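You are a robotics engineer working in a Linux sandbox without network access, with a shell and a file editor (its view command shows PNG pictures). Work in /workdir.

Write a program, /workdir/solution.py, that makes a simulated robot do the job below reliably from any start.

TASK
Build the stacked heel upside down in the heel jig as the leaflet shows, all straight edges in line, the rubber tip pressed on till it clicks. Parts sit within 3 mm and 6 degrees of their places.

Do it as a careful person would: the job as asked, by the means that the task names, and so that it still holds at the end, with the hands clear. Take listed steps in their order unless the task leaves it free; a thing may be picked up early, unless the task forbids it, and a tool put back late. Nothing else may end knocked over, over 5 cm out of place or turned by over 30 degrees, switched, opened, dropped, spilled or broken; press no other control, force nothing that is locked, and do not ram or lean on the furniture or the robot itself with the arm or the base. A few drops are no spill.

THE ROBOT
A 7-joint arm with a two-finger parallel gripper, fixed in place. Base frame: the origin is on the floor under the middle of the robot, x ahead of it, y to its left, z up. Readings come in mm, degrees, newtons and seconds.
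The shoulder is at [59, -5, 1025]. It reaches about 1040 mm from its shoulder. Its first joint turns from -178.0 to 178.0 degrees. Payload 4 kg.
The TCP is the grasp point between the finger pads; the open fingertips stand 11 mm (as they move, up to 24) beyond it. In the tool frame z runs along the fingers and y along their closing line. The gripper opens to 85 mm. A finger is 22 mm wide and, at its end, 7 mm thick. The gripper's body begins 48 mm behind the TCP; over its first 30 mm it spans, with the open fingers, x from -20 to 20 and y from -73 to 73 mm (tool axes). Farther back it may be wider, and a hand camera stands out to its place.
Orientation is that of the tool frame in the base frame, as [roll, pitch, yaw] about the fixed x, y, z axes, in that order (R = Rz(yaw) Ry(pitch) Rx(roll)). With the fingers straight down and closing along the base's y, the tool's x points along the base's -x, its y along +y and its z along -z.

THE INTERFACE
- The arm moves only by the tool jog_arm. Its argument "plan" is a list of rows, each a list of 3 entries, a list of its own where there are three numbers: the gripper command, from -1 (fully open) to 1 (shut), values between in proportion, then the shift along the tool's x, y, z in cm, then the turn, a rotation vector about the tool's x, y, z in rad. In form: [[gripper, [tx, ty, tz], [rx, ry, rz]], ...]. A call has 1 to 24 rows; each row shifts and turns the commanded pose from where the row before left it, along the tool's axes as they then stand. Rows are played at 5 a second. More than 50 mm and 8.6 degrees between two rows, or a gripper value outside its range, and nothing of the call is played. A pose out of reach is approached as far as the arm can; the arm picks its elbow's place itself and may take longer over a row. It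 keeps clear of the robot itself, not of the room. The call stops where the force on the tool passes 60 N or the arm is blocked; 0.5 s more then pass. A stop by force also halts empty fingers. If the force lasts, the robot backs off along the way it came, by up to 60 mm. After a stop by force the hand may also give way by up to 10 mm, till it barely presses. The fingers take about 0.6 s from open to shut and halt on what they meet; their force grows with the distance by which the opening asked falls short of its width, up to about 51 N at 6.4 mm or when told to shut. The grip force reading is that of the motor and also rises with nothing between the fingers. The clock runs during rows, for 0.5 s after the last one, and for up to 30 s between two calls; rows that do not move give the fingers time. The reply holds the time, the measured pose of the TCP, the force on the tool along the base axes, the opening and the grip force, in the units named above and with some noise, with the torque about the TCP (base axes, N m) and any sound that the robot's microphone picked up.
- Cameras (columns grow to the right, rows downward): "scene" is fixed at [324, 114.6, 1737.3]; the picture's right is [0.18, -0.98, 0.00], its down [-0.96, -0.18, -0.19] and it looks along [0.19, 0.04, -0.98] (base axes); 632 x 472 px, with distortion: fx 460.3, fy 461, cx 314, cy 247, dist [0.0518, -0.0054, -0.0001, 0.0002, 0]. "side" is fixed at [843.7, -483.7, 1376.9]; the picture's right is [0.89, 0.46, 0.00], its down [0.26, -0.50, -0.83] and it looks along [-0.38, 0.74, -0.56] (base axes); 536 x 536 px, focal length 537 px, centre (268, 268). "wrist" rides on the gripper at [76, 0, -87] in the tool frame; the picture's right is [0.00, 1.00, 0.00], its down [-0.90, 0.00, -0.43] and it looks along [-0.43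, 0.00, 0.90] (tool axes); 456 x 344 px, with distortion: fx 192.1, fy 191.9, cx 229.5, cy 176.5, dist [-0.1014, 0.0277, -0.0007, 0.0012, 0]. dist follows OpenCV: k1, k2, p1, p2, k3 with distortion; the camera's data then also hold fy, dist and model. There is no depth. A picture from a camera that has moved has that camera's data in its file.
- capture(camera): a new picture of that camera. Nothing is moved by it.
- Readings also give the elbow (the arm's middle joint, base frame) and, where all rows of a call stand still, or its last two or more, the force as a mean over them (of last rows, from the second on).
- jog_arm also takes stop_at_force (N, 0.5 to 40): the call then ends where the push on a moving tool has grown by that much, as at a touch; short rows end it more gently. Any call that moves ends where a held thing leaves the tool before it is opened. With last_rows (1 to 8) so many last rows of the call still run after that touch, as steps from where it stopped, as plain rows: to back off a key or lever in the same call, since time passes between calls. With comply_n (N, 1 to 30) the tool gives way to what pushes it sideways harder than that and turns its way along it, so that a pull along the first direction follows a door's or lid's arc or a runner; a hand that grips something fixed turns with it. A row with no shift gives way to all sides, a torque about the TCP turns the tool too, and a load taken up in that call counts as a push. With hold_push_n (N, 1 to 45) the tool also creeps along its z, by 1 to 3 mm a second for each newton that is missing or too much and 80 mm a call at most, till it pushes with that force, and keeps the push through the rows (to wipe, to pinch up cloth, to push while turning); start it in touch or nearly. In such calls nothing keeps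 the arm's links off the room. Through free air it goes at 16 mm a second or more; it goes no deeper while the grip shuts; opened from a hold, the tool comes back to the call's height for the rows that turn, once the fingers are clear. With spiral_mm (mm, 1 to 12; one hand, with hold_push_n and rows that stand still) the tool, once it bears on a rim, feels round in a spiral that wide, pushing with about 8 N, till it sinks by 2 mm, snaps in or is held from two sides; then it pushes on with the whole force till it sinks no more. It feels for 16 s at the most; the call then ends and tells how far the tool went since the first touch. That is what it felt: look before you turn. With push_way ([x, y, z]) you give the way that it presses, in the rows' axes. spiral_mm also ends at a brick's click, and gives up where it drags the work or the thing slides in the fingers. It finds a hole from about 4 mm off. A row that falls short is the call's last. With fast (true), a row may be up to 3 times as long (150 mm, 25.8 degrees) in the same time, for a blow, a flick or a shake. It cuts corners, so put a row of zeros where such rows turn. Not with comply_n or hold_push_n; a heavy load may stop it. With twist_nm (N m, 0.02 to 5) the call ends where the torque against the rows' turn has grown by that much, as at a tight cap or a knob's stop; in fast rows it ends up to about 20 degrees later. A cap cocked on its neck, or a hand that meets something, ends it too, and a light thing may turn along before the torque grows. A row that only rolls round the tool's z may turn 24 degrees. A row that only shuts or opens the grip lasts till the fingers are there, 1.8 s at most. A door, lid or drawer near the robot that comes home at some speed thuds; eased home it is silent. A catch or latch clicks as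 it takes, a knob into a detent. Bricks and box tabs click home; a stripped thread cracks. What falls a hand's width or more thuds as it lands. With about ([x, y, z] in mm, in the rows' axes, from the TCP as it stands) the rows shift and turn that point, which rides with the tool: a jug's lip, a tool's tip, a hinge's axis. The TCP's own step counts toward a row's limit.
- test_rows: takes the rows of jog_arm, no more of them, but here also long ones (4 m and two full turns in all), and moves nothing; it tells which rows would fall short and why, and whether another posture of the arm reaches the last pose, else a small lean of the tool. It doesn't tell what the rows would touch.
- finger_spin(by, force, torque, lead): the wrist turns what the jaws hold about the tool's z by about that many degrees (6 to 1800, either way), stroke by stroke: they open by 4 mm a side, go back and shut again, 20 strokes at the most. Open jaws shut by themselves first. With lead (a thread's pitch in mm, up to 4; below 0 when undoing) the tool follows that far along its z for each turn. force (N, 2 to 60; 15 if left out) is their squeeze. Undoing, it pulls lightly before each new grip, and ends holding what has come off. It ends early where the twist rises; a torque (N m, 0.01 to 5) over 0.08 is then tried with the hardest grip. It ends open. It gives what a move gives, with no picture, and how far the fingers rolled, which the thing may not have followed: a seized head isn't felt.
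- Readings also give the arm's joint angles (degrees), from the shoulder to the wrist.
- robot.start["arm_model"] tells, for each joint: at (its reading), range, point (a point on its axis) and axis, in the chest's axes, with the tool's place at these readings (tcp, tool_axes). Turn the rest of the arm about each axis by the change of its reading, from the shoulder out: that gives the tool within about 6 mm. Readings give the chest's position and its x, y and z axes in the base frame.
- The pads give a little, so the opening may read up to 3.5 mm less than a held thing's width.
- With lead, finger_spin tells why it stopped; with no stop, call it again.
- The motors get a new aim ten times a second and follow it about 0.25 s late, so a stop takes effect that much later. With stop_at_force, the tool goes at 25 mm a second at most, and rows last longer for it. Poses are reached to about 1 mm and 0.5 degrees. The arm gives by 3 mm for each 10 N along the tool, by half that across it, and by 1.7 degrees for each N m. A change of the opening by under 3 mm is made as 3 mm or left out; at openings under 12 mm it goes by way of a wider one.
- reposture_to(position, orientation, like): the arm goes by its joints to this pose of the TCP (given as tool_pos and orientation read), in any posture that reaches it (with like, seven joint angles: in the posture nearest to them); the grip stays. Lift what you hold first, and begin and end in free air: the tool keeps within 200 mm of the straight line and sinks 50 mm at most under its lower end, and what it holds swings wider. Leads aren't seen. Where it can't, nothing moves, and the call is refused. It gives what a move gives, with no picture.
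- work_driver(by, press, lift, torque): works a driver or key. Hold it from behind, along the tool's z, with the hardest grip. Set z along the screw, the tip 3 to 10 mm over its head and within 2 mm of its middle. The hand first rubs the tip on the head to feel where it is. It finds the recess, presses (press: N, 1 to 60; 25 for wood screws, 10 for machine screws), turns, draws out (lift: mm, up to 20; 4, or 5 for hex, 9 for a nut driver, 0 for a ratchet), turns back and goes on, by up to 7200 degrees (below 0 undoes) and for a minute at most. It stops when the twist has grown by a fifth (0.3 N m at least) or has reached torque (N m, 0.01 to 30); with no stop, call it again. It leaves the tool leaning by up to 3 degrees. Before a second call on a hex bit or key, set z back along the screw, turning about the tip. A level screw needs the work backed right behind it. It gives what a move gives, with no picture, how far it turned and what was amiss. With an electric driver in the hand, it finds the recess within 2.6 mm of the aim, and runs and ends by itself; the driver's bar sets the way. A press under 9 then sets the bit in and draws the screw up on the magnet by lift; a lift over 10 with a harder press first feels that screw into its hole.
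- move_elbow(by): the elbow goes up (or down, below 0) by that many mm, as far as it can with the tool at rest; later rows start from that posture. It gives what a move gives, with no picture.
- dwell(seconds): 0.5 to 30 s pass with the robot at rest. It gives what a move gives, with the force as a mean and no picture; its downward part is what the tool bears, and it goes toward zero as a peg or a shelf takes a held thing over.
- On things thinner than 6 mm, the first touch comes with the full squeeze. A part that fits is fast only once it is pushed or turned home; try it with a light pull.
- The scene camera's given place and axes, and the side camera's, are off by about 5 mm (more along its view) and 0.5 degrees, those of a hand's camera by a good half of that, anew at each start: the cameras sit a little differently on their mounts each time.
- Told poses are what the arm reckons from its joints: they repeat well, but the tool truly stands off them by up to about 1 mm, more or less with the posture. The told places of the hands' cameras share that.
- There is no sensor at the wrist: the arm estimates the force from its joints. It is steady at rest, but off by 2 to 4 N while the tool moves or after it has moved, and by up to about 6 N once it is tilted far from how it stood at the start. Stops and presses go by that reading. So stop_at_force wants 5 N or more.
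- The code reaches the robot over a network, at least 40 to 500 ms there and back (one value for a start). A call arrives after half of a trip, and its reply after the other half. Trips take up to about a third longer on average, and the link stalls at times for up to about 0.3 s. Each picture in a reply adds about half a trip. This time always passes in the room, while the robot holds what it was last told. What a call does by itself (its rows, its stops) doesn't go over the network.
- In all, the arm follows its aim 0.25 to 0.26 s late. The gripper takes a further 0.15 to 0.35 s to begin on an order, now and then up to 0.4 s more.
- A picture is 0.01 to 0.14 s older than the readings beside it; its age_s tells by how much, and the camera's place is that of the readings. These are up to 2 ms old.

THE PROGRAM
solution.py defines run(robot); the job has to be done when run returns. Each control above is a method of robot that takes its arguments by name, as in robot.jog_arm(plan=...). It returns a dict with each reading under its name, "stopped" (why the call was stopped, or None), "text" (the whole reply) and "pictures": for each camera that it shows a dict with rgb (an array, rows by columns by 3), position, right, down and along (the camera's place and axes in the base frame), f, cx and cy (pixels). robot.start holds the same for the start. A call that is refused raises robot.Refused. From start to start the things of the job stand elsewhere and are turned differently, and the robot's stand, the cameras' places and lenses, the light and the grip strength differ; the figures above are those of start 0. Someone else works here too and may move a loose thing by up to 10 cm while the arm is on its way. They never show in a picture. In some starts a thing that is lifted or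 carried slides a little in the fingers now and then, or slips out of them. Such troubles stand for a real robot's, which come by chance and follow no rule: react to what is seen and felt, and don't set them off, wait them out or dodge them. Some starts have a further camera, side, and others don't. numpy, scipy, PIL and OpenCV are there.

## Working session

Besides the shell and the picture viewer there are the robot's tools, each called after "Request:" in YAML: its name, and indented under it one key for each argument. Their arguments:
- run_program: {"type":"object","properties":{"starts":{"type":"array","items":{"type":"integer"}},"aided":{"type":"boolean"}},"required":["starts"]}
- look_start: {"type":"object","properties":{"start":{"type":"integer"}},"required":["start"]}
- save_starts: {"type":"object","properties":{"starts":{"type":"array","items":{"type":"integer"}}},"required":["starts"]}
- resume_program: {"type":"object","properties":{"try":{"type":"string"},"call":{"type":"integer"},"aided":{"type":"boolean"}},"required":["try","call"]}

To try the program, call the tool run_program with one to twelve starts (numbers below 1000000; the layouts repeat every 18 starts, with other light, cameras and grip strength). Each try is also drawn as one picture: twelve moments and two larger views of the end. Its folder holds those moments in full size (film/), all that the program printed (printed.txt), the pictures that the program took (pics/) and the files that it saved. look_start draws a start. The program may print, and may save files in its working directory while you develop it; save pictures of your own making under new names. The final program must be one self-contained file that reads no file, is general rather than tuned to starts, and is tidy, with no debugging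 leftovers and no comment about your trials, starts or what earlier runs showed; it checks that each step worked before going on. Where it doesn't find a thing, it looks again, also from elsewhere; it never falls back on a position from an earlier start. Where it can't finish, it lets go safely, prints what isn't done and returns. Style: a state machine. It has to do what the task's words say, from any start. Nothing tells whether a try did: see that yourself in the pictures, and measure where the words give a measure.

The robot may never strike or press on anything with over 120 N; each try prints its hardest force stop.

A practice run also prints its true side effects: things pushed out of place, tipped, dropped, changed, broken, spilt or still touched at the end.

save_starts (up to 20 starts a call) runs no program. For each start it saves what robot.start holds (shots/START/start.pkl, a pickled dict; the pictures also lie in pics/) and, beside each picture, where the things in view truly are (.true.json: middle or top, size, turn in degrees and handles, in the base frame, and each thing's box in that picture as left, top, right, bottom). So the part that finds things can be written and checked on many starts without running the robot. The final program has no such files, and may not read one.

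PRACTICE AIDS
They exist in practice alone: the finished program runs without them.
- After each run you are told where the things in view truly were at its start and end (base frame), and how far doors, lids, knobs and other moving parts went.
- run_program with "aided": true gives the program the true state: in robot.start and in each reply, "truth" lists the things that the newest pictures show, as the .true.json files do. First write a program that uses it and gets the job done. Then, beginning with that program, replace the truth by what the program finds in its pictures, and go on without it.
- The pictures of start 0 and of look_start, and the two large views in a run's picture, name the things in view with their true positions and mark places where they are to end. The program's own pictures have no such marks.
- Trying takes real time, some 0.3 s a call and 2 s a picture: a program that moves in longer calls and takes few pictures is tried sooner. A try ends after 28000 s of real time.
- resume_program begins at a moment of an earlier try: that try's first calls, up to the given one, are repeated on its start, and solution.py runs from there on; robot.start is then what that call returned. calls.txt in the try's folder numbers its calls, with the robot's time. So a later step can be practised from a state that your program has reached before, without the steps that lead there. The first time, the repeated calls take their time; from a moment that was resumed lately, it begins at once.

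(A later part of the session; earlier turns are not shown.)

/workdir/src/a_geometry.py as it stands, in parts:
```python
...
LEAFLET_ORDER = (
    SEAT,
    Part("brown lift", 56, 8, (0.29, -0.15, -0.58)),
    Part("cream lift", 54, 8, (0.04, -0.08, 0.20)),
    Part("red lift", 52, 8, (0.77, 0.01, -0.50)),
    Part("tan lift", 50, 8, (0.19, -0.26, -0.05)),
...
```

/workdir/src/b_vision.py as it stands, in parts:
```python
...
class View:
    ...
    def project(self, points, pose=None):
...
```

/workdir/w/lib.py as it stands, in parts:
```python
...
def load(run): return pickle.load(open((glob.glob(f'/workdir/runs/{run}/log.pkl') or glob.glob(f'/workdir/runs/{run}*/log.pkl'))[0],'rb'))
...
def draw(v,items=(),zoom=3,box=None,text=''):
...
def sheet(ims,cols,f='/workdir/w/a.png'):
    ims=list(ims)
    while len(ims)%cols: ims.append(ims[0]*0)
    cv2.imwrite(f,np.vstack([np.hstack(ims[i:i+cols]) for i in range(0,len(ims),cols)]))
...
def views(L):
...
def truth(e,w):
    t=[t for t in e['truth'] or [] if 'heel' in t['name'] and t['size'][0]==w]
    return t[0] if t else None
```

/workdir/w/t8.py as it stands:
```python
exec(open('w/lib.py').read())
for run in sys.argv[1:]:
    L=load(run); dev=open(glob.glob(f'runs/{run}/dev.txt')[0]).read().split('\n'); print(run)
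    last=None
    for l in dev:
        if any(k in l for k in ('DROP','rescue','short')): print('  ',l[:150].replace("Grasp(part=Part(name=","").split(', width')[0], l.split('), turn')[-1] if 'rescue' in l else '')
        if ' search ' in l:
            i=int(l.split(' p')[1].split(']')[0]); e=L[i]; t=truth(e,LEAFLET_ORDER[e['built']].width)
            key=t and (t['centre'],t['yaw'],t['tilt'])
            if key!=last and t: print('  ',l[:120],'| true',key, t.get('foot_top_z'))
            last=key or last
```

```bash
cd /workdir && python w/t8.py 021_start1 021_start10 021_start13 021_start16 021_start17 | grep -v "DROP\|, 0) \[740\|, 180) \[740" | cut -c1-175; cat > w/t9.py <<'EOF'
exec(open('w/lib.py').read())
ims=[]
for spec in sys.argv[1:]:
    run,idx=spec.split(':'); L=load(run); V=views(L)
    for i in map(int,idx.split(',')):
        v=V(i); e=L[i]; t=truth(e,LEAFLET_ORDER[e['built']].width); c=np.clip(v.project(np.array(t['centre'])).astype(int),[75,55],[380,289]) if t else (228,172)
        ims.append(draw(v,[],3,(c[0]-75,c[1]-55,c[0]+75,c[1]+55),f"{run} {i} {e['tag']}"))
sheet(ims,3)
EOF
python w/t9.py 021_start1:72,73,74 021_start10:33,34,35 021_start16:97,98,99
```

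```text
021_start1
   [145 p17] search [615.72 298.44 772.44] 0.61 [615.01 295.96 757.83   2.59  -2.56 -38.02] | true ([619.0, 299.0, 786.0], -41.0, 7) [752.0, 820.0]
   [169 p23] rescue 'heel seat' =90, lean=0, play=15, clear=4.2, ahead=0) (np.float64(1.8359185302248805e-15), np.float64(0.0)) 24
   [182 p23] short 0.7 
   [447 p56] search [664.92 384.11 739.36] 0.95 [663.33 382.43 744.8    2.43  11.66 -91.07] | true ([668.0, 382.0, 749.0], -92.0, 11) [738.0, 760.0]
   [447 p56] rescue 'cream lift' =90, lean=8, play=15, clear=0.8, ahead=0) (np.float64(7.999999999999998), np.float64(0.0)) -31
   [457 p56] short 1.0 
   [607 p74] search [616.42 287.63 822.35] 0.0 None | true ([619.0, 290.0, 814.0], -54.0, 0) [810.0, 818.0]
021_start10
   [112 p15] search [560.08 355.51 774.79] 0.86 [566.4  351.05 756.78  -0.08   0.09 -48.83] | true ([571.0, 355.0, 786.0], -48.0, 0) [757.0, 816.0]
   [112 p15] rescue 'heel seat' =90, lean=0, play=15, clear=0.8, ahead=0) (np.float64(-1.02019598608736e-17), np.float64(0.0)) 6
   [121 p15] short 0.9 
   [270 p35] search [624.12 405.77 739.66] 0.83 [621.01 405.49 746.42  13.03  -5.36 129.  ] | true ([618.0, 402.0, 750.0], -51.0, 168) [740.0, 761.0]
021_start13
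   [148 p17] search [645.44 199.65 771.86] 0.71 [648.25 203.17 755.46   1.81   4.38 -38.56] | true ([653.0, 209.0, 786.0], -38.0, 0) [757.0, 815.0]
   [148 p17] rescue 'heel seat' =0, lean=0, play=15, clear=4.2, ahead=0) (np.float64(4.8332613717373365e-16), np.float64(0.0)) -56
   [159 p17] short 0.4 
   [266 p30] search [585.62 220.3  739.84] 0.98 [586.25 218.99 750.04  20.63  -9.37 -39.28] | true ([589.0, 223.0, 755.0], -40.0, 21) [740.0, 770.0]
   [266 p30] rescue 'brown lift' =90, lean=0, play=15, clear=2.4, ahead=0) (np.float64(5.819399273643856e-15), np.float64(0.0)) 34
   [275 p30] short 0.8 
   [711 p84] search [592.56 319.37 739.84] 0.88 [593.41 318.49 744.89  -6.79  -8.57 -36.38] | true ([594.0, 322.0, 749.0], 143.0, 168) [739.0, 760.0]
   [711 p84] rescue 'tan lift' =0, lean=0, play=15, clear=4.4, ahead=0) (np.float64(-4.528245009837484e-17), np.float64(0.0)) -73
   [722 p84] short 0.3 
   [1010 p120] search [644.46 318.14 823.12] 0.95 [683.54 297.92 752.93 -16.3   34.68  36.55] | true ([686.0, 301.0, 757.0], 37.0, 35) [739.0, 776.0]
   [1010 p120] rescue 'rubber tip' =0, lean=40, play=15, clear=0.8, ahead=0) (np.float64(40.0), np.float64(0.0)) 12
   [1019 p120] short 0.6 
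021_start16
   [132 p14] search [483.16 293.41 770.07] 0.75 [483.99 290.97 756.21  -0.3    5.28 -51.21] | true ([489.0, 296.0, 786.0], -50.0, 0) [757.0, 816.0]
   [132 p14] rescue 'heel seat' =90, lean=0, play=15, clear=4.2, ahead=0) (np.float64(2.2855173172349006e-16), np.float64(0.0)) 7
   [146 p14] short 0.6 
   [268 p27] search [372.51 207.45 739.64] 0.93 [372.99 207.01 745.62  11.92  -9.1  168.56] | true ([372.0, 203.0, 749.0], -10.0, 169) [738.0, 760.0]
   [268 p27] rescue 'brown lift' =270, lean=0, play=15, clear=0.8, ahead=0) (np.float64(1.3571995572859975e-15), np.float64(0.0)) 54
   [278 p27] short 0.7 
   [415 p40] search [554.38 243.   739.64] 0.9 [554.31 241.82 742.83  -2.69   8.53  -3.56] | true ([555.0, 247.0, 748.0], 176.0, 172) [739.0, 756.0]
   [415 p40] rescue 'cream lift' =315, lean=0, play=15, clear=2.4, ahead=0) (np.float64(-2.47709809550259e-16), np.float64(0.0)) -74
   [426 p40] short 0.6 
   [564 p54] search [528.39 323.83 739.64] 0.93 [529.37 321.46 751.81 -27.31   1.75 -79.02] | true ([533.0, 324.0, 754.0], -78.0, 24) [735.0, 773.0]
   [564 p54] rescue 'red lift' =90, lean=8, play=15, clear=0.8, ahead=0) (np.float64(8.000000000000005), np.float64(0.0)) -29
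   [576 p54] short 0.6 
   [699 p67] search [499.75 289.25 822.05] 0.0 None | true ([578.0, 339.0, 765.0], 36.0, 90) [739.0, 791.0]
   [722 p73] rescue 'tan lift' =0, lean=88, play=15, clear=2.4, ahead=0) (np.float64(-92.0), np.float64(-62.0)) 90
   [735 p73] short 0.9 
   [979 p99] search [597.62 364.62 739.64] 0.99 [590.2  372.99 762.75  99.88 -40.18  97.71] | true ([593.0, 371.0, 763.0], -136.0, 90) [739.0, 787.0]
021_start17
   [128 p15] search [536.07 363.32 769.19] 0.87 [536.49 364.89 755.7    0.23   0.12 -45.88] | true ([542.0, 369.0, 786.0], -46.0, 0) [757.0, 816.0]
   [128 p15] rescue 'heel seat' =90, lean=0, play=15, clear=0.8, ahead=0) (np.float64(2.1422581226943394e-17), np.float64(0.0)) 7
   [143 p15] short 0.7 
   [422 p44] search [592.02 511.57 738.64] 0.36 [665.2  421.63 775.25 -19.74 -69.43  75.37] | true ([549.0, 363.0, 778.0], -45.0, 0) [774.0, 782.0]
   [951 p104] search [544.48 359.66 827.61] 0.83 [544.58 360.67 806.11   0.43   1.72 -45.19] | true ([545.0, 361.0, 813.0], -45.0, 0) [808.0, 818.0]
```

View /workdir/w/a.png

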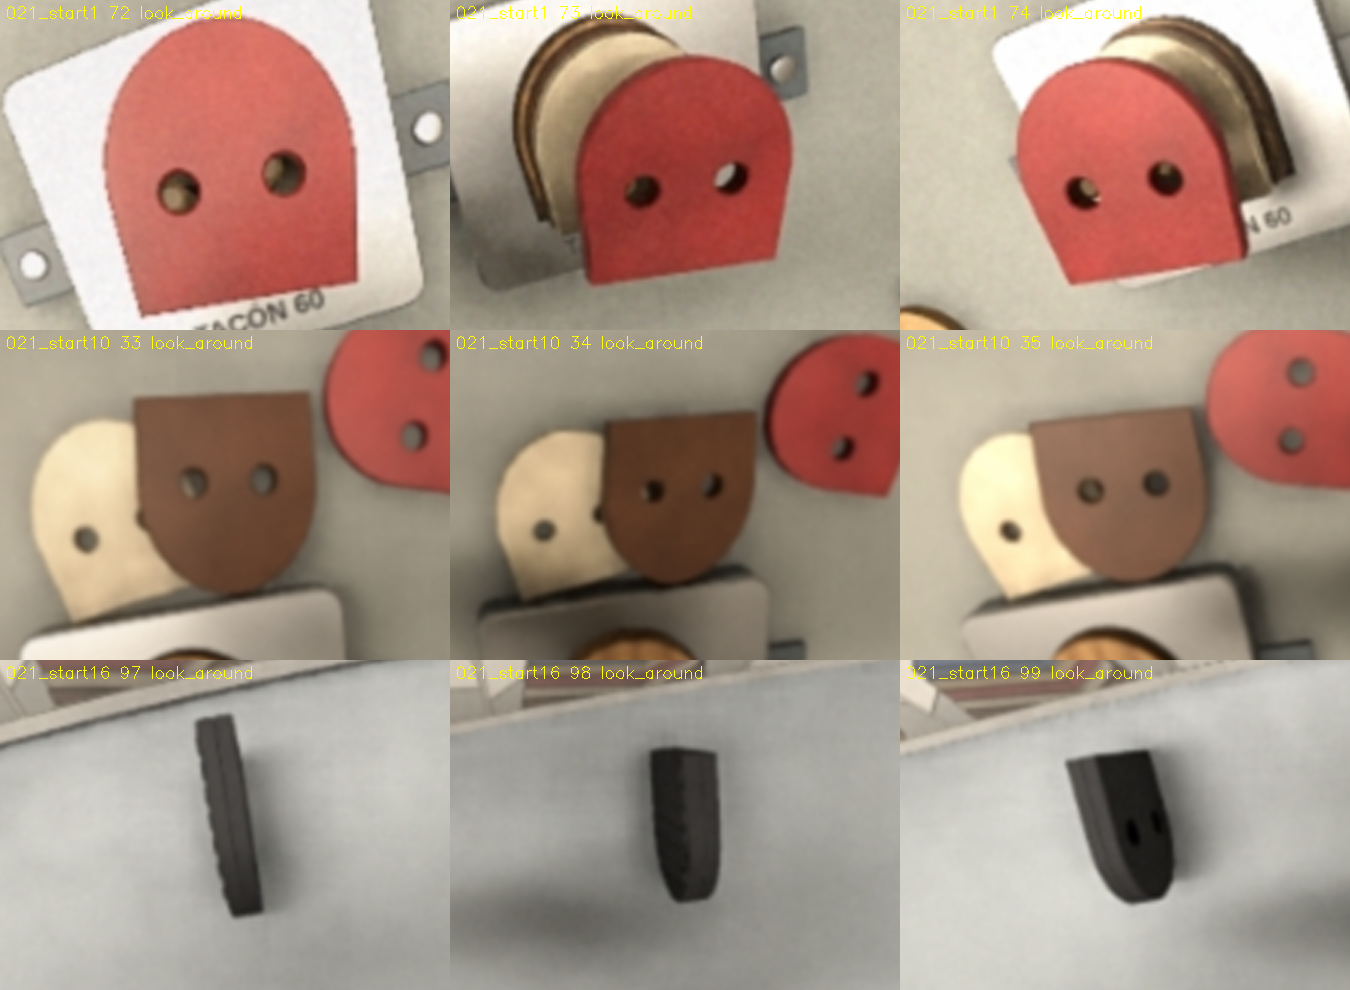

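```bash
cd /workdir && cat build.sh && wc -l src/*.py && cat src/a_geometry.py src/b_vision.py
```

```text
#!/bin/bash
cd /workdir
if [ "$1" = final ]; then cat src/[a-y]_*.py | grep -v '# DEV$' > solution.py; else cat src/*.py ${1:+w/$1.py} > solution.py; fi
python -c "import ast;ast.parse(open('solution.py').read())" && wc -l solution.py
  280 src/a_geometry.py
  440 src/b_vision.py
  199 src/c_arm.py
  288 src/d_bench.py
  551 src/e_job.py
   60 src/z_dev.py
 1818 total
"""Builds the stacked heel upside down in its jig: seat, five lifts, rubber tip.

Lengths are in mm and angles in degrees. A pose is a 4 x 4 matrix in the base frame. The frame of
a part has its origin on its underside, midway between its holes, with y toward the round end.
"""
import itertools
from dataclasses import dataclass
from enum import Enum, auto
from functools import lru_cache

import cv2
import numpy as np
from scipy import ndimage
from scipy.optimize import least_squares, linear_sum_assignment
from scipy.spatial.transform import Rotation

# ------------------------------------------------------------------ the things of the job

BENCH_HEIGHT = 740.0                # first guess only: the fingers feel for the true height
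PIN_LINE, WAIST = 24.0, 26.0        # from the straight edge to the holes and to the widest place
PIN_X, PIN_RADIUS, PIN_TOP, HOLE_RADIUS = 11.0, 3.1, 58.0, 4.25
PLATE_TOP, POCKET_FLOOR, POCKET_PLAY = 17.0, 12.0, 1.9
PLATE_HALF, EAR_END, EAR_HALF, EAR_TOP = (54.3, 49.1), 74.0, 12.0, 8.0


@dataclass(frozen=True)
class Part:
    name: str
    width: float
    height: float
    colour: tuple                   # log(R/G), log(B/G), log(brightness), relative to the bench

    @property
    def length(self):
        return self.width + 2

    @property
    def middle(self):
        return np.array([0.0, self.length / 2 - PIN_LINE, 0.0])

    @property
    def core(self):
        return self.middle + [0, 0, self.height / 2]


SEAT = Part("heel seat", 58, 14, (0.25, -0.29, -0.24))
TIP = Part("rubber tip", 46, 10, (0.04, -0.01, -1.05))
LEAFLET_ORDER = (
    SEAT,
    Part("brown lift", 56, 8, (0.29, -0.15, -0.58)),
    Part("cream lift", 54, 8, (0.04, -0.08, 0.20)),
    Part("red lift", 52, 8, (0.77, 0.01, -0.50)),
    Part("tan lift", 50, 8, (0.19, -0.26, -0.05)),
    Part("blue lift", 48, 8, (-0.18, 0.35, -0.45)),
    TIP,
)


def stack_height(count):
    """The height of the top of the first parts over the seat's underside."""
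    return sum(part.height for part in LEAFLET_ORDER[:count])


# ------------------------------------------------------------------ poses


def make_pose(position, angles=(0, 0, 0)):
    pose = np.eye(4)
    pose[:3, :3] = Rotation.from_euler("xyz", angles, degrees=True).as_matrix()
    pose[:3, 3] = position
    return pose


def twist(six):
    """The small motion given by a shift and a rotation vector."""
    pose = np.eye(4)
    pose[:3, :3] = cv2.Rodrigues(np.radians(np.asarray(six[3:], float)))[0]
    pose[:3, 3] = six[:3]
    return pose


def untwist(pose):
    return np.r_[pose[:3, 3], Rotation.from_matrix(pose[:3, :3]).as_rotvec(degrees=True)]


def shifted(pose, by):
    pose = pose.copy()
    pose[:3, 3] += by
    return pose


def raised(pose, by):
    return shifted(pose, (0, 0, by))


def apply(pose, points):
    return np.asarray(points, float) @ pose[:3, :3].T + pose[:3, 3]


def inv(pose):
    return np.linalg.inv(pose)


def yaw_of(pose):
    return np.degrees(np.arctan2(pose[1, 0], pose[0, 0]))


def tilt_of(pose):
    return np.degrees(np.arccos(np.clip(pose[2, 2], -1, 1)))


def turned_over(part, pose):
    return pose @ twist([0, 0, part.height, 0, 180, 0])


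def wrap(angle):
    return (angle + 180) % 360 - 180


def heading(yaw):
    return np.array([np.cos(np.radians(yaw)), np.sin(np.radians(yaw)), 0.0])


def gap(a, b):
    """The level distance between two poses."""
    return np.hypot(*(a[:2, 3] - b[:2, 3]))


def at_height(points, z):
    return np.c_[points, np.broadcast_to(z, len(points))]


# ------------------------------------------------------------------ shapes and their visible edges


def heel_polygon(width, grown=0.0):
    half, length = width / 2, width + 2
    arc = np.linspace(0, np.pi, 41)
    corner = 0.94 * half + grown
    back = np.c_[(half + grown) * np.cos(arc), WAIST + (length - WAIST + grown) * np.sin(arc)]
    return np.r_[[[-corner, -grown], [corner, -grown]], back] - [0, PIN_LINE]


def box_polygon(half_x, half_y):
    return np.array([[-1, -1], [1, -1], [1, 1], [-1, 1]]) * [half_x, half_y]


def along_polygon(polygon, spacing, corner_gap=1.5):
    """Evenly spaced points of an anticlockwise polygon, away from corners, with outward normals."""
    steps = np.roll(polygon, -1, 0) - polygon
    lengths = np.linalg.norm(steps, axis=1)
    ways = steps / lengths[:, None]
    begins = np.r_[0, np.cumsum(lengths)]
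    run = np.arange(spacing / 2, begins[-1], spacing)
    side = np.searchsorted(begins, run, "right") - 1
    points = polygon[side] + ways[side] * (run - begins[side])[:, None]
    corners = polygon[(ways * np.roll(ways, 1, 0)).sum(1) < 0.7]
    keep = np.linalg.norm(points[:, None] - corners, axis=2).min(1, initial=np.inf) > corner_gap
    return points[keep], (ways[side][:, ::-1] * [1, -1])[keep]


def pin_circles(radius, count=12):
    angle = np.arange(count) * 2 * np.pi / count
    normals = np.tile(np.c_[np.cos(angle), np.sin(angle)], (2, 1))
    return np.repeat([[-PIN_X, 0], [PIN_X, 0]], count, 0) + radius * normals, normals


def level_edge(points, normals, z, weight):
    """Rows of [point, tangent, weight], the form in which every shape gives its edges."""
    tangents = at_height(normals[:, ::-1] * [-1, 1], 0)
    return np.c_[at_height(points, z), tangents, np.broadcast_to(weight, len(points))]


def pin_edges(eye, lowest):
    """The rims and the flanks of the seat's pins, from the height `lowest` up."""
    rows = [level_edge(*pin_circles(PIN_RADIUS), PIN_TOP - 0.3, 1.0)]
    for x in (-PIN_X, PIN_X):
        sight = np.array([x, 0]) - eye[:2]
        if np.hypot(*sight) > 0.2 * (eye[2] - PIN_TOP):
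            across = sight[::-1] * [-1, 1] / np.hypot(*sight) * PIN_RADIUS
            for z, side in itertools.product(np.arange(PIN_TOP - 3, lowest + 3, -6), (-1, 1)):
                rows.append([[x + side * across[0], side * across[1], z, 0, 0, 1, 1.0]])
    return np.vstack(rows)


class PartShape:
    def __init__(self, part, threaded=False):
        self.part, self.threaded = part, threaded
        self.middle = part.middle
        self.points, self.normals = along_polygon(heel_polygon(part.width), 2.0)

    def edges(self, eye, focal):
        """The edges seen from `eye`. A wall that shows as a sliver gives a doubtful edge."""
        part, points, normals = self.part, self.points, self.normals
        sight = eye - at_height(points, part.height)
        wall = focal * part.height * (sight[:, :2] * normals).sum(1) / (sight ** 2).sum(1)
        weights = np.where((wall > 0.5) & (wall < 3.5) & (part is not TIP), 0.3, 1.0)
        rows = []
        for z, face_shows in ((part.height, eye[2] > part.height), (0, eye[2] < 0)):
            rows.append(level_edge(points, normals, z, weights)[(wall > 0) != face_shows])
            if face_shows and part not in (SEAT, TIP) and not self.threaded:
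                rows.append(level_edge(*pin_circles(HOLE_RADIUS), z, 0.7))
        if part is SEAT and eye[2] > part.height:
            rows.append(pin_edges(eye, part.height) * [1, 1, 1, 1, 1, 1, 0.5])
        return np.vstack(rows)


class PinShape:
    middle = np.zeros(3)

    def __init__(self, covered):
        self.covered = covered

    def edges(self, eye, focal):
        return pin_edges(eye, self.covered)


class HeldShape:
    """A part at the pose `gripped` in the tool frame, so that it slides along the tool's axes."""

    def __init__(self, part, gripped):
        self.shape, self.gripped = PartShape(part), gripped
        self.middle = apply(gripped, part.middle)

    def edges(self, eye, focal):
        rows = self.shape.edges(apply(inv(self.gripped), eye), focal)
        return np.c_[apply(self.gripped, rows[:, :3]), rows[:, 3:6] @ self.gripped[:3, :3].T, rows[:, 6]]


class JigShape:
    middle = np.zeros(3)

    def __init__(self):
        self.pocket = along_polygon(heel_polygon(SEAT.width, POCKET_PLAY), 3.0)
        self.plate = along_polygon(box_polygon(*PLATE_HALF), 5.0, corner_gap=10.0)

    def edges(self, eye, focal):
        """The rims that hide what lies behind them count most."""
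        rows = []
        for (points, normals), outward in ((self.pocket, -1), (self.plate, 1)):
            facing = outward * ((eye[:2] - points) * normals).sum(1) > 0
            rows.append(level_edge(points, normals, PLATE_TOP, np.where(facing, 0.6, 1.0)))
        return np.vstack(rows)


def finger_reach(opening):
    """How far the fingertips stand beyond the TCP: they swing on links as the gripper shuts."""
    return np.sqrt(57.5 ** 2 - (opening / 2 - 5.5) ** 2) - 33.0


def finger_drop(pose, opening):
    """How far the lowest corner of the fingertips lies under the TCP."""
    down = -pose[2, :3]
    return finger_reach(opening) * down[2] + 11 * abs(down[0]) + opening / 2 * abs(down[1])


def box_points(x, y, z, spacing):
    runs = [np.linspace(low, high, int((high - low) / spacing) + 2) for low, high in (x, y, z)]
    return np.array(list(itertools.product(*runs)))


@lru_cache(maxsize=64)
def hand_points(opening):
    """Points that fill the hand, in the tool frame: fingers, links, body, wrist and cameras."""
    half, tip = opening / 2, finger_reach(opening)
    side = np.vstack([box_points((-11, 11), (half, half + 7.5), (tip - 37, tip), 4),
                      box_points((-20, 20), (half, half + 22), (-48, tip - 37), 8),
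                      box_points((-22, 22), (0, 75), (-80, -46), 12),
                      box_points((-60, 46), (0, 46), (-220, -74), 20),
                      box_points((46, 86), (0, 18), (-120, -76), 12),
                      box_points((86, 101), (0, 18), (-120, -94), 12),
                      box_points((46, 88), (0, 52), (-150, -120), 15),
                      box_points((-60, 60), (0, 60), (-370, -250), 30)])
    return np.vstack([side, side * [1, -1, 1]])


def part_points(part):
    rim = along_polygon(heel_polygon(part.width), 4.0, corner_gap=0)[0]
    pins = [at_height(pin_circles(PIN_RADIUS, 4)[0], PIN_TOP)] if part is SEAT else []
    return np.vstack([at_height(rim, 0), at_height(rim, part.height), *pins])
# ------------------------------------------------------------------ pictures


class View:
    """A picture and its camera. `mount` corrects the told place of the camera. For the hand's
    camera, `tool` and `opening` tell where the gripper is in the way."""

    def __init__(self, picture, mount=None, tool=None, opening=None):
        self.told = np.eye(4)
        self.told[:3] = np.array([picture[key] for key in ("right", "down", "along", "position")]).T
        self.pose = self.told if mount is None else self.told @ mount
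        self.focal = np.array([picture["f"], picture.get("fy", picture["f"])], float)
        self.centre = np.array([picture["cx"], picture["cy"]], float)
        self.lens = np.asarray(picture.get("dist", np.zeros(5)), float)
        self.tool, self.opening = tool, opening
        self.image = cv2.GaussianBlur(np.asarray(picture["rgb"], np.float32), (0, 0), 0.6)
        self.tensor = structure_tensor(self.image)
        self.clear = np.pad(np.ones(np.subtract(self.image.shape[:2], 8), np.uint8), 4)

    def cover(self, points):
        """Marks what lies behind these points as out of sight."""
        hull = cv2.convexHull(np.round(self.project(points)).astype(np.int32))
        cv2.fillConvexPoly(self.clear, hull, 0)
        cv2.polylines(self.clear, [hull], True, 0, 7)

    @property
    def eye(self):
        return self.pose[:3, 3]

    def project(self, points, pose=None):
        pose = self.pose if pose is None else pose
        seen = (points - pose[:3, 3]) @ pose[:3, :3]
        depth = np.maximum(seen[..., 2], 1e-3)
        x, y = np.clip(seen[..., 0] / depth, -2, 2), np.clip(seen[..., 1] / depth, -2, 2)
        k1, k2, p1, p2, k3 = self.lens
        r2 = x * x + y * y
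        gain = 1 + r2 * (k1 + r2 * (k2 + r2 * k3))
        bent = (x * gain + 2 * p1 * x * y + p2 * (r2 + 2 * x * x),
                y * gain + p1 * (r2 + 2 * y * y) + 2 * p2 * x * y)
        return np.stack(bent, -1) * self.focal + self.centre

    def shows(self, points):
        pixels = np.clip(np.round(self.project(points)), 0, np.subtract(self.clear.shape[::-1], 1))
        shown = self.clear[pixels[..., 1].astype(int), pixels[..., 0].astype(int)] > 0
        if self.tool is not None:
            to_tool = inv(self.tool)
            eye, ends = apply(to_tool, self.eye), apply(to_tool, points)
            for face in (-12.0, 0.0, 12.0):
                share = (eye[0] - face) / np.maximum(eye[0] - ends[..., 0], 1e-6)
                crossing = eye + share[..., None] * (ends - eye)
                aside, ahead = np.abs(crossing[..., 1]) - self.opening / 2, crossing[..., 2]
                fingers = (aside > -1.5) & (ahead < finger_reach(self.opening) + 2)
                links = (aside > -8) & (ahead < -30)
                shown &= (share > 1.1) | ~(fingers | links | (ahead < -46))
        return shown

    def colours(self, points):
        return sample(self.image, self.project(points))

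    def normals(self, points, tangents):
        way = self.project(points + 0.1 * tangents) - self.project(points)
        return way[:, ::-1] * [1, -1] / (np.linalg.norm(way, axis=1, keepdims=True) + 1e-9)

    def edges_of(self, shape, pose):
        """The points, their normals in the picture and their weights, of the edges in sight."""
        rows = shape.edges(apply(inv(pose), self.eye), self.focal[0])
        rows = rows[self.shows(apply(pose, rows[:, :3]))]
        normals = self.normals(apply(pose, rows[:, :3]), rows[:, 3:6] @ pose[:3, :3].T)
        return rows[:, :3], normals, rows[:, 6]


def structure_tensor(image):
    gx, gy = (cv2.Sobel(image, cv2.CV_32F, dx, 1 - dx, scale=1 / 8) for dx in (1, 0))
    tensor = np.dstack([(gx * gx).sum(2), (gx * gy).sum(2), (gy * gy).sum(2)])
    return cv2.GaussianBlur(tensor, (0, 0), 0.7)


def sample(image, pixels, how=cv2.INTER_CUBIC):
    grid = pixels.astype(np.float32).reshape(len(pixels), -1, 2)
    values = cv2.remap(image, grid, None, how, borderMode=cv2.BORDER_REPLICATE)
    return values.reshape(*pixels.shape[:-1], -1)


class Grid:
    """A level square of cells; rows run along the base's y and columns along its x."""

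    def __init__(self, centre, half, cell):
        self.corner, self.cell = np.asarray(centre[:2], float) - half, cell
        run = np.arange(0, 2 * half + cell / 2, cell)
        self.xy = np.stack(np.meshgrid(run, run), -1) + self.corner

    def points(self, z):
        return np.dstack([self.xy, np.full(self.xy.shape[:2], z)])

    def cells(self, points):
        return (points[..., :2] - self.corner) / self.cell
< truncated lines 389-456 >
...) for x in run for y in run]) @ pose[:3, :3].T
    best = (-np.inf, pose)
    for turn in turns:
        trial = pose @ twist([*shape.middle, 0, 0, turn]) @ twist([*-shape.middle, 0, 0, 0])
        points, normals, weights = (each[::2] for each in view.edges_of(shape, trial))
        if len(points) >= 8:
            pixels = view.project(apply(trial, points) + shifts[:, None])
            scores = edge_score(sample(view.tensor, pixels, cv2.INTER_LINEAR), normals) @ weights
            score = scores.max() / (weights.sum() + 3)
            if score > best[0]:
                best = (score, shifted(trial, shifts[scores.argmax()]))
    return best[1]


def find_edges(view, pixels, normals, gate):
    """For each pixel, the edge within `gate` along its normal, and whether there is one."""
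    run = np.arange(-gate - 1.25, gate + 1.3, 0.25)
    line = pixels[:, None] + run[:, None] * normals[:, None]
    side = normals[:, None, ::-1] * [1, -1]
    profile = sum(sample(view.image, line + k * side) for k in (-0.9, 0, 0.9)) / 3
    level = np.maximum(profile.mean(1, keepdims=True), 1)
    profile = level / GAMMA * (np.maximum(profile, 0) / level) ** GAMMA
    slope = np.linalg.norm(profile[:, 8:] - profile[:, :-8], axis=2)
    before, here, after, run = slope[:, :-2], slope[:, 1:-1], slope[:, 2:], run[5:-5]
    peaks = (here >= before) & (here > after) & (here > 9)
    merit = peaks * np.sqrt(here) * np.exp(-0.5 * (run / gate) ** 2)
    best = np.arange(len(pixels)), merit.argmax(1)
    bend = np.minimum(before - 2 * here + after, -1e-6)
    offset = run[best[1]] + 0.25 * np.clip(0.5 * (before - after) / bend, -1, 1)[best]
    return pixels + offset[:, None] * normals, merit[best] > 0


def match_edges(view, shape, pose, gate):
    points, normals, weights = view.edges_of(shape, pose)
    if len(points) == 0:
        return points, np.zeros((0, 2)), normals, weights, np.zeros(0, bool)
    edges, found = find_edges(view, view.project(apply(pose, points)), normals, gate)
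    return points, edges, normals, weights, found


def refine(views, shape, pose, give=FLAT, prior=None, gates=(3.0, 2.0, 1.5, 1.5)):
    """Fits the shape to the pictures' edges; `give` weighs its departure from `prior`."""
    prior = pose if prior is None else prior
    free = np.flatnonzero(give)
    stiffness = np.asarray(give, float)[free] ** -2
    six = untwist(inv(prior) @ pose) * (np.asarray(give) > 0)
    nudges = 0.02 * np.eye(6)[free]

    def misses(values):
        trial = prior @ twist(values)
        return np.concatenate([((view.project(apply(trial, points)) - edges) * normals).sum(1)
                               for view, (points, edges, normals, *_) in zip(views, matches)])

    for gate in gates:
        matches = [match_edges(view, shape, prior @ twist(six), gate) for view in views]
        weights, found = (np.concatenate([match[k] for match in matches]) for k in (3, 4))
        if found.sum() < 8:
            return Fit(pose, 0.0)
        for _ in range(4):
            miss = misses(six)
            slopes = np.array([(misses(six + nudge) - miss) / 0.02 for nudge in nudges])
            trust = found * weights / (1 + (miss / (0.3 * gate)) ** 2)
            matrix = (slopes * trust) @ slopes.T + np.diag(stiffness)
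            six[free] -= np.linalg.solve(matrix, slopes @ (trust * miss) + stiffness * six[free])
    confirmed = found & (np.abs(misses(six)) < 0.8)
    return Fit(prior @ twist(six), weights @ confirmed / (weights.sum() + 3))


def best_fit(fits):
    return max(fits, key=lambda fit: fit.support, default=Fit(None, 0.0))


def track(view, shape, pose, reach, turns, give=FLAT):
    """The fit of a shape that lies within `reach` of the pose."""
    return refine([view], shape, search(view, shape, pose, reach, turns), give)


# ------------------------------------------------------------------ finding things


def outline_scores(view, grid, z, outlines, turn_step):
    """For each cell, how well one of the outlines fits there at the height z, and at which yaw."""
    points = grid.points(z)
    tensor = structure_tensor(view.colours(points)) * view.shows(points)[..., None]
    total = tensor[..., 0] + tensor[..., 2]
    field = np.dstack([tensor[..., 0] - tensor[..., 2], 2 * tensor[..., 1]])
    field = cv2.GaussianBlur(field / (total + 8 * np.sqrt(total) + 8)[..., None], (0, 0), 0.7)
    scores, yaws = np.full(total.shape, -np.inf), np.zeros(total.shape)
    for (rim, normals), yaw in itertools.product(outlines, range(0, 360, turn_step)):
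        turn = make_pose((0, 0, 0), (0, 0, yaw))[:2, :2].T
        half = int(np.linalg.norm(rim, axis=1).max() / grid.cell) + 1
        column, row = np.round(rim @ turn / grid.cell).astype(int).T + half
        nx, ny = (normals @ turn).T
        kernel = np.zeros((2 * half + 1, 2 * half + 1, 2), np.float32)
        np.add.at(kernel, (row, column), np.c_[nx * nx - ny * ny, 2 * nx * ny] / len(rim))
        score = sum(cv2.filter2D(field[..., k], -1, kernel[..., k]) for k in (0, 1))
        yaws[score > scores] = yaw
        scores = np.maximum(scores, score)
    return scores, yaws


def peaks_of(scores, spacing, count):
    cells = np.argwhere((scores == ndimage.maximum_filter(scores, spacing)) & (scores > 0.1))
    return sorted(map(tuple, cells), key=lambda cell: -scores[cell])[:count]


def find_jig(view, grid, bench):
    """Looks for the jig anywhere on the grid."""
    shape = JigShape()
    outline = [np.r_[pocket, plate] for pocket, plate in zip(shape.pocket, shape.plate)]
    scores, yaws = outline_scores(view, grid, bench + PLATE_TOP, [outline], 5)
    poses = [make_pose([*grid.xy[cell], bench], (0, 0, yaws[cell]))
             for cell in peaks_of(scores, 5, 8)]
    best = best_fit(track(view, shape, pose, 5, (-4, 0, 4)) for pose in poses)
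    return best.pose if best.support > 0.6 else None


def likeness(view, part, fit, white):
    """Above 0 where both the outline and the colour are those of the part."""
    off_colour = colour_distance(part, top_colour(view, part, fit.pose) - white)
    return fit.support - 0.5 - 0.02 * off_colour ** 2


def find_parts(view, parts, grid, allowed, level):
    """The poses of those parts that are seen lying flat at the height `level`."""
    points, white = grid.points(level + 8), bench_colour(view, grid, level)
    outlines = [along_polygon(heel_polygon(part.width) - part.middle[:2], 2.0)
                for part in LEAFLET_ORDER[::2]]
    scores, yaws = outline_scores(view, grid, level + 8, outlines, 10)
    cells = peaks_of(scores * allowed, int(60 / grid.cell), 3 * len(parts) + 3)
    merits, poses = np.zeros((len(parts), len(cells))), {}
    for (i, part), (j, cell) in itertools.product(enumerate(parts), enumerate(cells)):
        middle = make_pose([*points[cell][:2], level], (0, 0, yaws[cell]))
        pose, shape = middle @ make_pose(-part.middle), PartShape(part)
        if colour_distance(part, top_colour(view, part, pose) - white) < 5:
            fit = track(view, shape, pose, 5, range(0, 360, 6))
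            merits[i, j], poses[i, j] = max(0, likeness(view, part, fit, white)), fit.pose
    pairs = zip(*linear_sum_assignment(merits, maximize=True))
    return {parts[i]: poses[i, j] for i, j in pairs if merits[i, j] > 0}


def fit_held(view, part, gripped, last):
    """The pose in the tool frame of a part that was at `gripped` and may have slid to `last` or on.

    Apparent size is a poor guide to depth. So unless the part has clearly slid, the fit is moved
    along the line of sight to the depth at which it was gripped.
    """
    pads = make_pose([0, 0, apply(gripped, part.core)[2]])
    shape, prior = HeldShape(part, inv(pads) @ gripped), view.tool @ pads
    guess = view.tool @ last @ inv(gripped) @ pads
    fit = refine([view], shape, guess, SLIDE, prior)
    if fit.support < 0.8:
        guess = search(view, shape, guess, 12, range(-8, 9, 4))
        fit = best_fit([fit, refine([view], shape, guess, SLIDE, prior)])
    slid = inv(prior) @ fit.pose
    sight = apply(slid, shape.middle) - apply(inv(prior), view.eye)
    sight /= sight @ slid[:3, 2]
    at_depth = shifted(slid, -sight * (slid[:3, 3] @ slid[:3, 2]))
    slid = at_depth if abs(at_depth[0, 3]) < 1.5 else shifted(slid, -sight * DEPTH_BIAS)
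    return Fit(pads @ slid @ shape.gripped, fit.support)


def colour_chances(view, part, white):
    """For each pixel, how likely it is to show the part, in whatever light, and nothing else."""
    colours = cv2.GaussianBlur(log_colour(view.image) - white, (0, 0), 0.8)
    odds = {each: np.exp(-colour_distance(each, colours, 2.0) ** 2 / 4) for each in LEAFLET_ORDER}
    grey = np.exp(-(colours[..., :2] ** 2).sum(2) / (4 * 0.03 ** 2)) * (colours[..., 2] > -0.7)
    others = sum(odds.values()) - odds[part]
    chances = np.float32(odds[part] / (odds[part] + 0.5 * others + grey + 0.03))
    fingertips = view.project(apply(view.tool, (0, 0, finger_reach(view.opening))))
    chances[int(fingertips[1]):] = 0
    return np.pad(chances[1:-1, 1:-1], 1)


def shows_holes(view, part, pose):
    """Whether the upper face is darker where the holes would be than right and left of them."""
    spots = box_points((-1.5, 1.5), (-2.5, 2.5), (part.height, part.height), 1.0)
    inner, outer = (np.mean([view.colours(apply(pose, spots + [x, 0, 0])) for x in places])
                    for places in ((-PIN_X, PIN_X), (-PIN_X - 7, 7 - PIN_X, PIN_X - 7, PIN_X + 7)))
    print("holes", round(inner / outer, 2), round(outer))  # DEV
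    return inner < 0.89 * outer - 0.5


class ColourFit:
    """Fits a part in any attitude to where several views show its colour."""

    def __init__(self, views, part, grid, level):
        self.views, self.part, self.dice = views, part, np.random.default_rng(0)
        self.maps = [colour_chances(view, part, bench_colour(view, grid, level)) for view in views]
        rim, normals = along_polygon(heel_polygon(part.width), 8.0)
        self.rings = np.vstack([at_height(rim + grown * normals, z) - part.core
                                for grown in (-2.5, 3) for z in (-grown / 2, part.height + grown / 2)])

    def chances(self, points):
        return np.array([sample(each, view.project(points), cv2.INTER_LINEAR)[..., 0]
                         for view, each in zip(self.views, self.maps)])

    def filling(self, turns, centres):
        """How well the colour fills the outline, and ends there, at each of these poses."""
        shown = self.chances(self.rings @ turns.transpose(0, 2, 1) + centres[:, None])
        inside, outside = np.moveaxis(shown.reshape(len(shown), len(turns), 2, 2, -1), 2, 0)
        return (inside.min(2) - outside.min(2)).mean((0, 2))

    def centres(self, grid, level):
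        """The places over the grid at which all views show the colour."""
        layers = np.array([grid.points(level + z) for z in range(4, 90, 4)])
        volume = np.array([self.chances(layer).prod(0) ** 0.5 for layer in layers])
        near, around = (ndimage.gaussian_filter(volume, (1, blur / grid.cell, blur / grid.cell),
                                                mode="nearest") for blur in (12, 30))
        volume = near - around
        return [layers[volume[:, row, column].argmax(), row, column]
                for row, column in peaks_of(volume.max(0), int(30 / grid.cell), 3)]

    def poses(self, centre, brood=16):
        """Rough poses near that centre: the best of many are shaken, ever less, and kept if better."""
        turns = Rotation.from_quat(self.dice.normal(size=(6000, 4))).as_matrix()
        centres = centre + self.dice.normal(size=(6000, 3)) * [4, 4, 11]
        scores = self.filling(turns, centres)
        for count, shake in zip(np.geomspace(240, 12, 18).astype(int), np.geomspace(1, 0.2, 18)):
            best = np.argsort(-scores)[:count]
            noise = self.dice.normal(size=(count, brood, 6)) * shake * [2.5, 2.5, 5, 0.2, 0.2, 0.2]
            noise[:, 0] = 0
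            nudges = Rotation.from_rotvec(noise[..., 3:].reshape(-1, 3)).as_matrix()
            turns = nudges @ np.repeat(turns[best], brood, 0)
            centres = (centres[best, None] + noise[..., :3]).reshape(-1, 3)
            scores = self.filling(turns, centres)
            best = scores.reshape(count, brood).argmax(1) + brood * np.arange(count)
            turns, centres, scores = turns[best], centres[best], scores[best]
        poses = np.tile(np.eye(4), (len(turns), 1, 1))
        poses[:, :3, :3], poses[:, :3, 3] = turns, centres - turns @ self.part.core
        return poses[scores > 0.15]


def find_askew(views, part, grid, level, possible):
    """Looks in several views for a part that may lie in any pose that is `possible`. Its colour
    gives rough poses, and its edges decide. Only the seat's pins tell one face from the other."""
    colour, best = ColourFit(views, part, grid, level), (0.0, Fit(None, 0.0))
    pins = [(x, 0, PIN_TOP - down) for x in (-PIN_X, PIN_X) for down in (4, 8, 12)]
    for rough in itertools.chain(*map(colour.poses, colour.centres(grid, level))):
        faces = sorted((rough, turned_over(part, rough)), key=tilt_of)
        for start in faces if part is SEAT else faces[:1]:
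            fit = refine(views, PartShape(part), start, ANYHOW, gates=(6, 5, 4, 4, 3, 3, 2, 1.5))
            core = apply(fit.pose, part.core)
            merit = fit.support + (part is SEAT) * colour.chances(apply(fit.pose, pins)).mean()
            if (merit > best[0] and possible(part, fit.pose)
                    and colour.filling(fit.pose[None, :3, :3], core[None])[0] > 0.15):
                best = (merit, fit)
    return best[1]


def fit_mount(views, poses, level):
    """Finds the hand camera's error and the jig's true pose from views of the jig, in each of
    which it seems to be at one of `poses`. The arm may stand a little off in each view."""
    shape = JigShape()
    guess = make_pose([*np.mean([pose[:2, 3] for pose in poses], 0), level], (0, 0, yaw_of(poses[0])))
    spread = np.r_[3, 3, 5, 0.5, 0.5, 0.5, 50, 50, 50, np.full(3 * len(views), 0.4)]
    values = np.zeros(len(spread))

    def unpack(values):
        jig = guess @ twist([*values[6:8], 0, 0, 0, values[8]])
        return twist(values[:6]), jig, [shifted(jig, by) for by in values[9:].reshape(-1, 3)]

    def misses(values):
        mount, _, jigs = unpack(values)
        rows = [values / spread]
        for view, jig, (points, edges, normals, weights, found) in zip(views, jigs, matches):
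            miss = ((view.project(apply(jig, points), view.told @ mount) - edges) * normals).sum(1)
            rows.append(miss / (1 + (miss / 0.4) ** 2) ** 0.25 * weights * found)
        return np.concatenate(rows)

    for _ in range(3):
        matches = [match_edges(view, shape, pose, 2.0) for view, pose in zip(views, poses)]
        values = least_squares(misses, values).x
        mount, jig, poses = unpack(values)
        for view in views:
            view.pose = view.told @ mount
    return mount, jig
```

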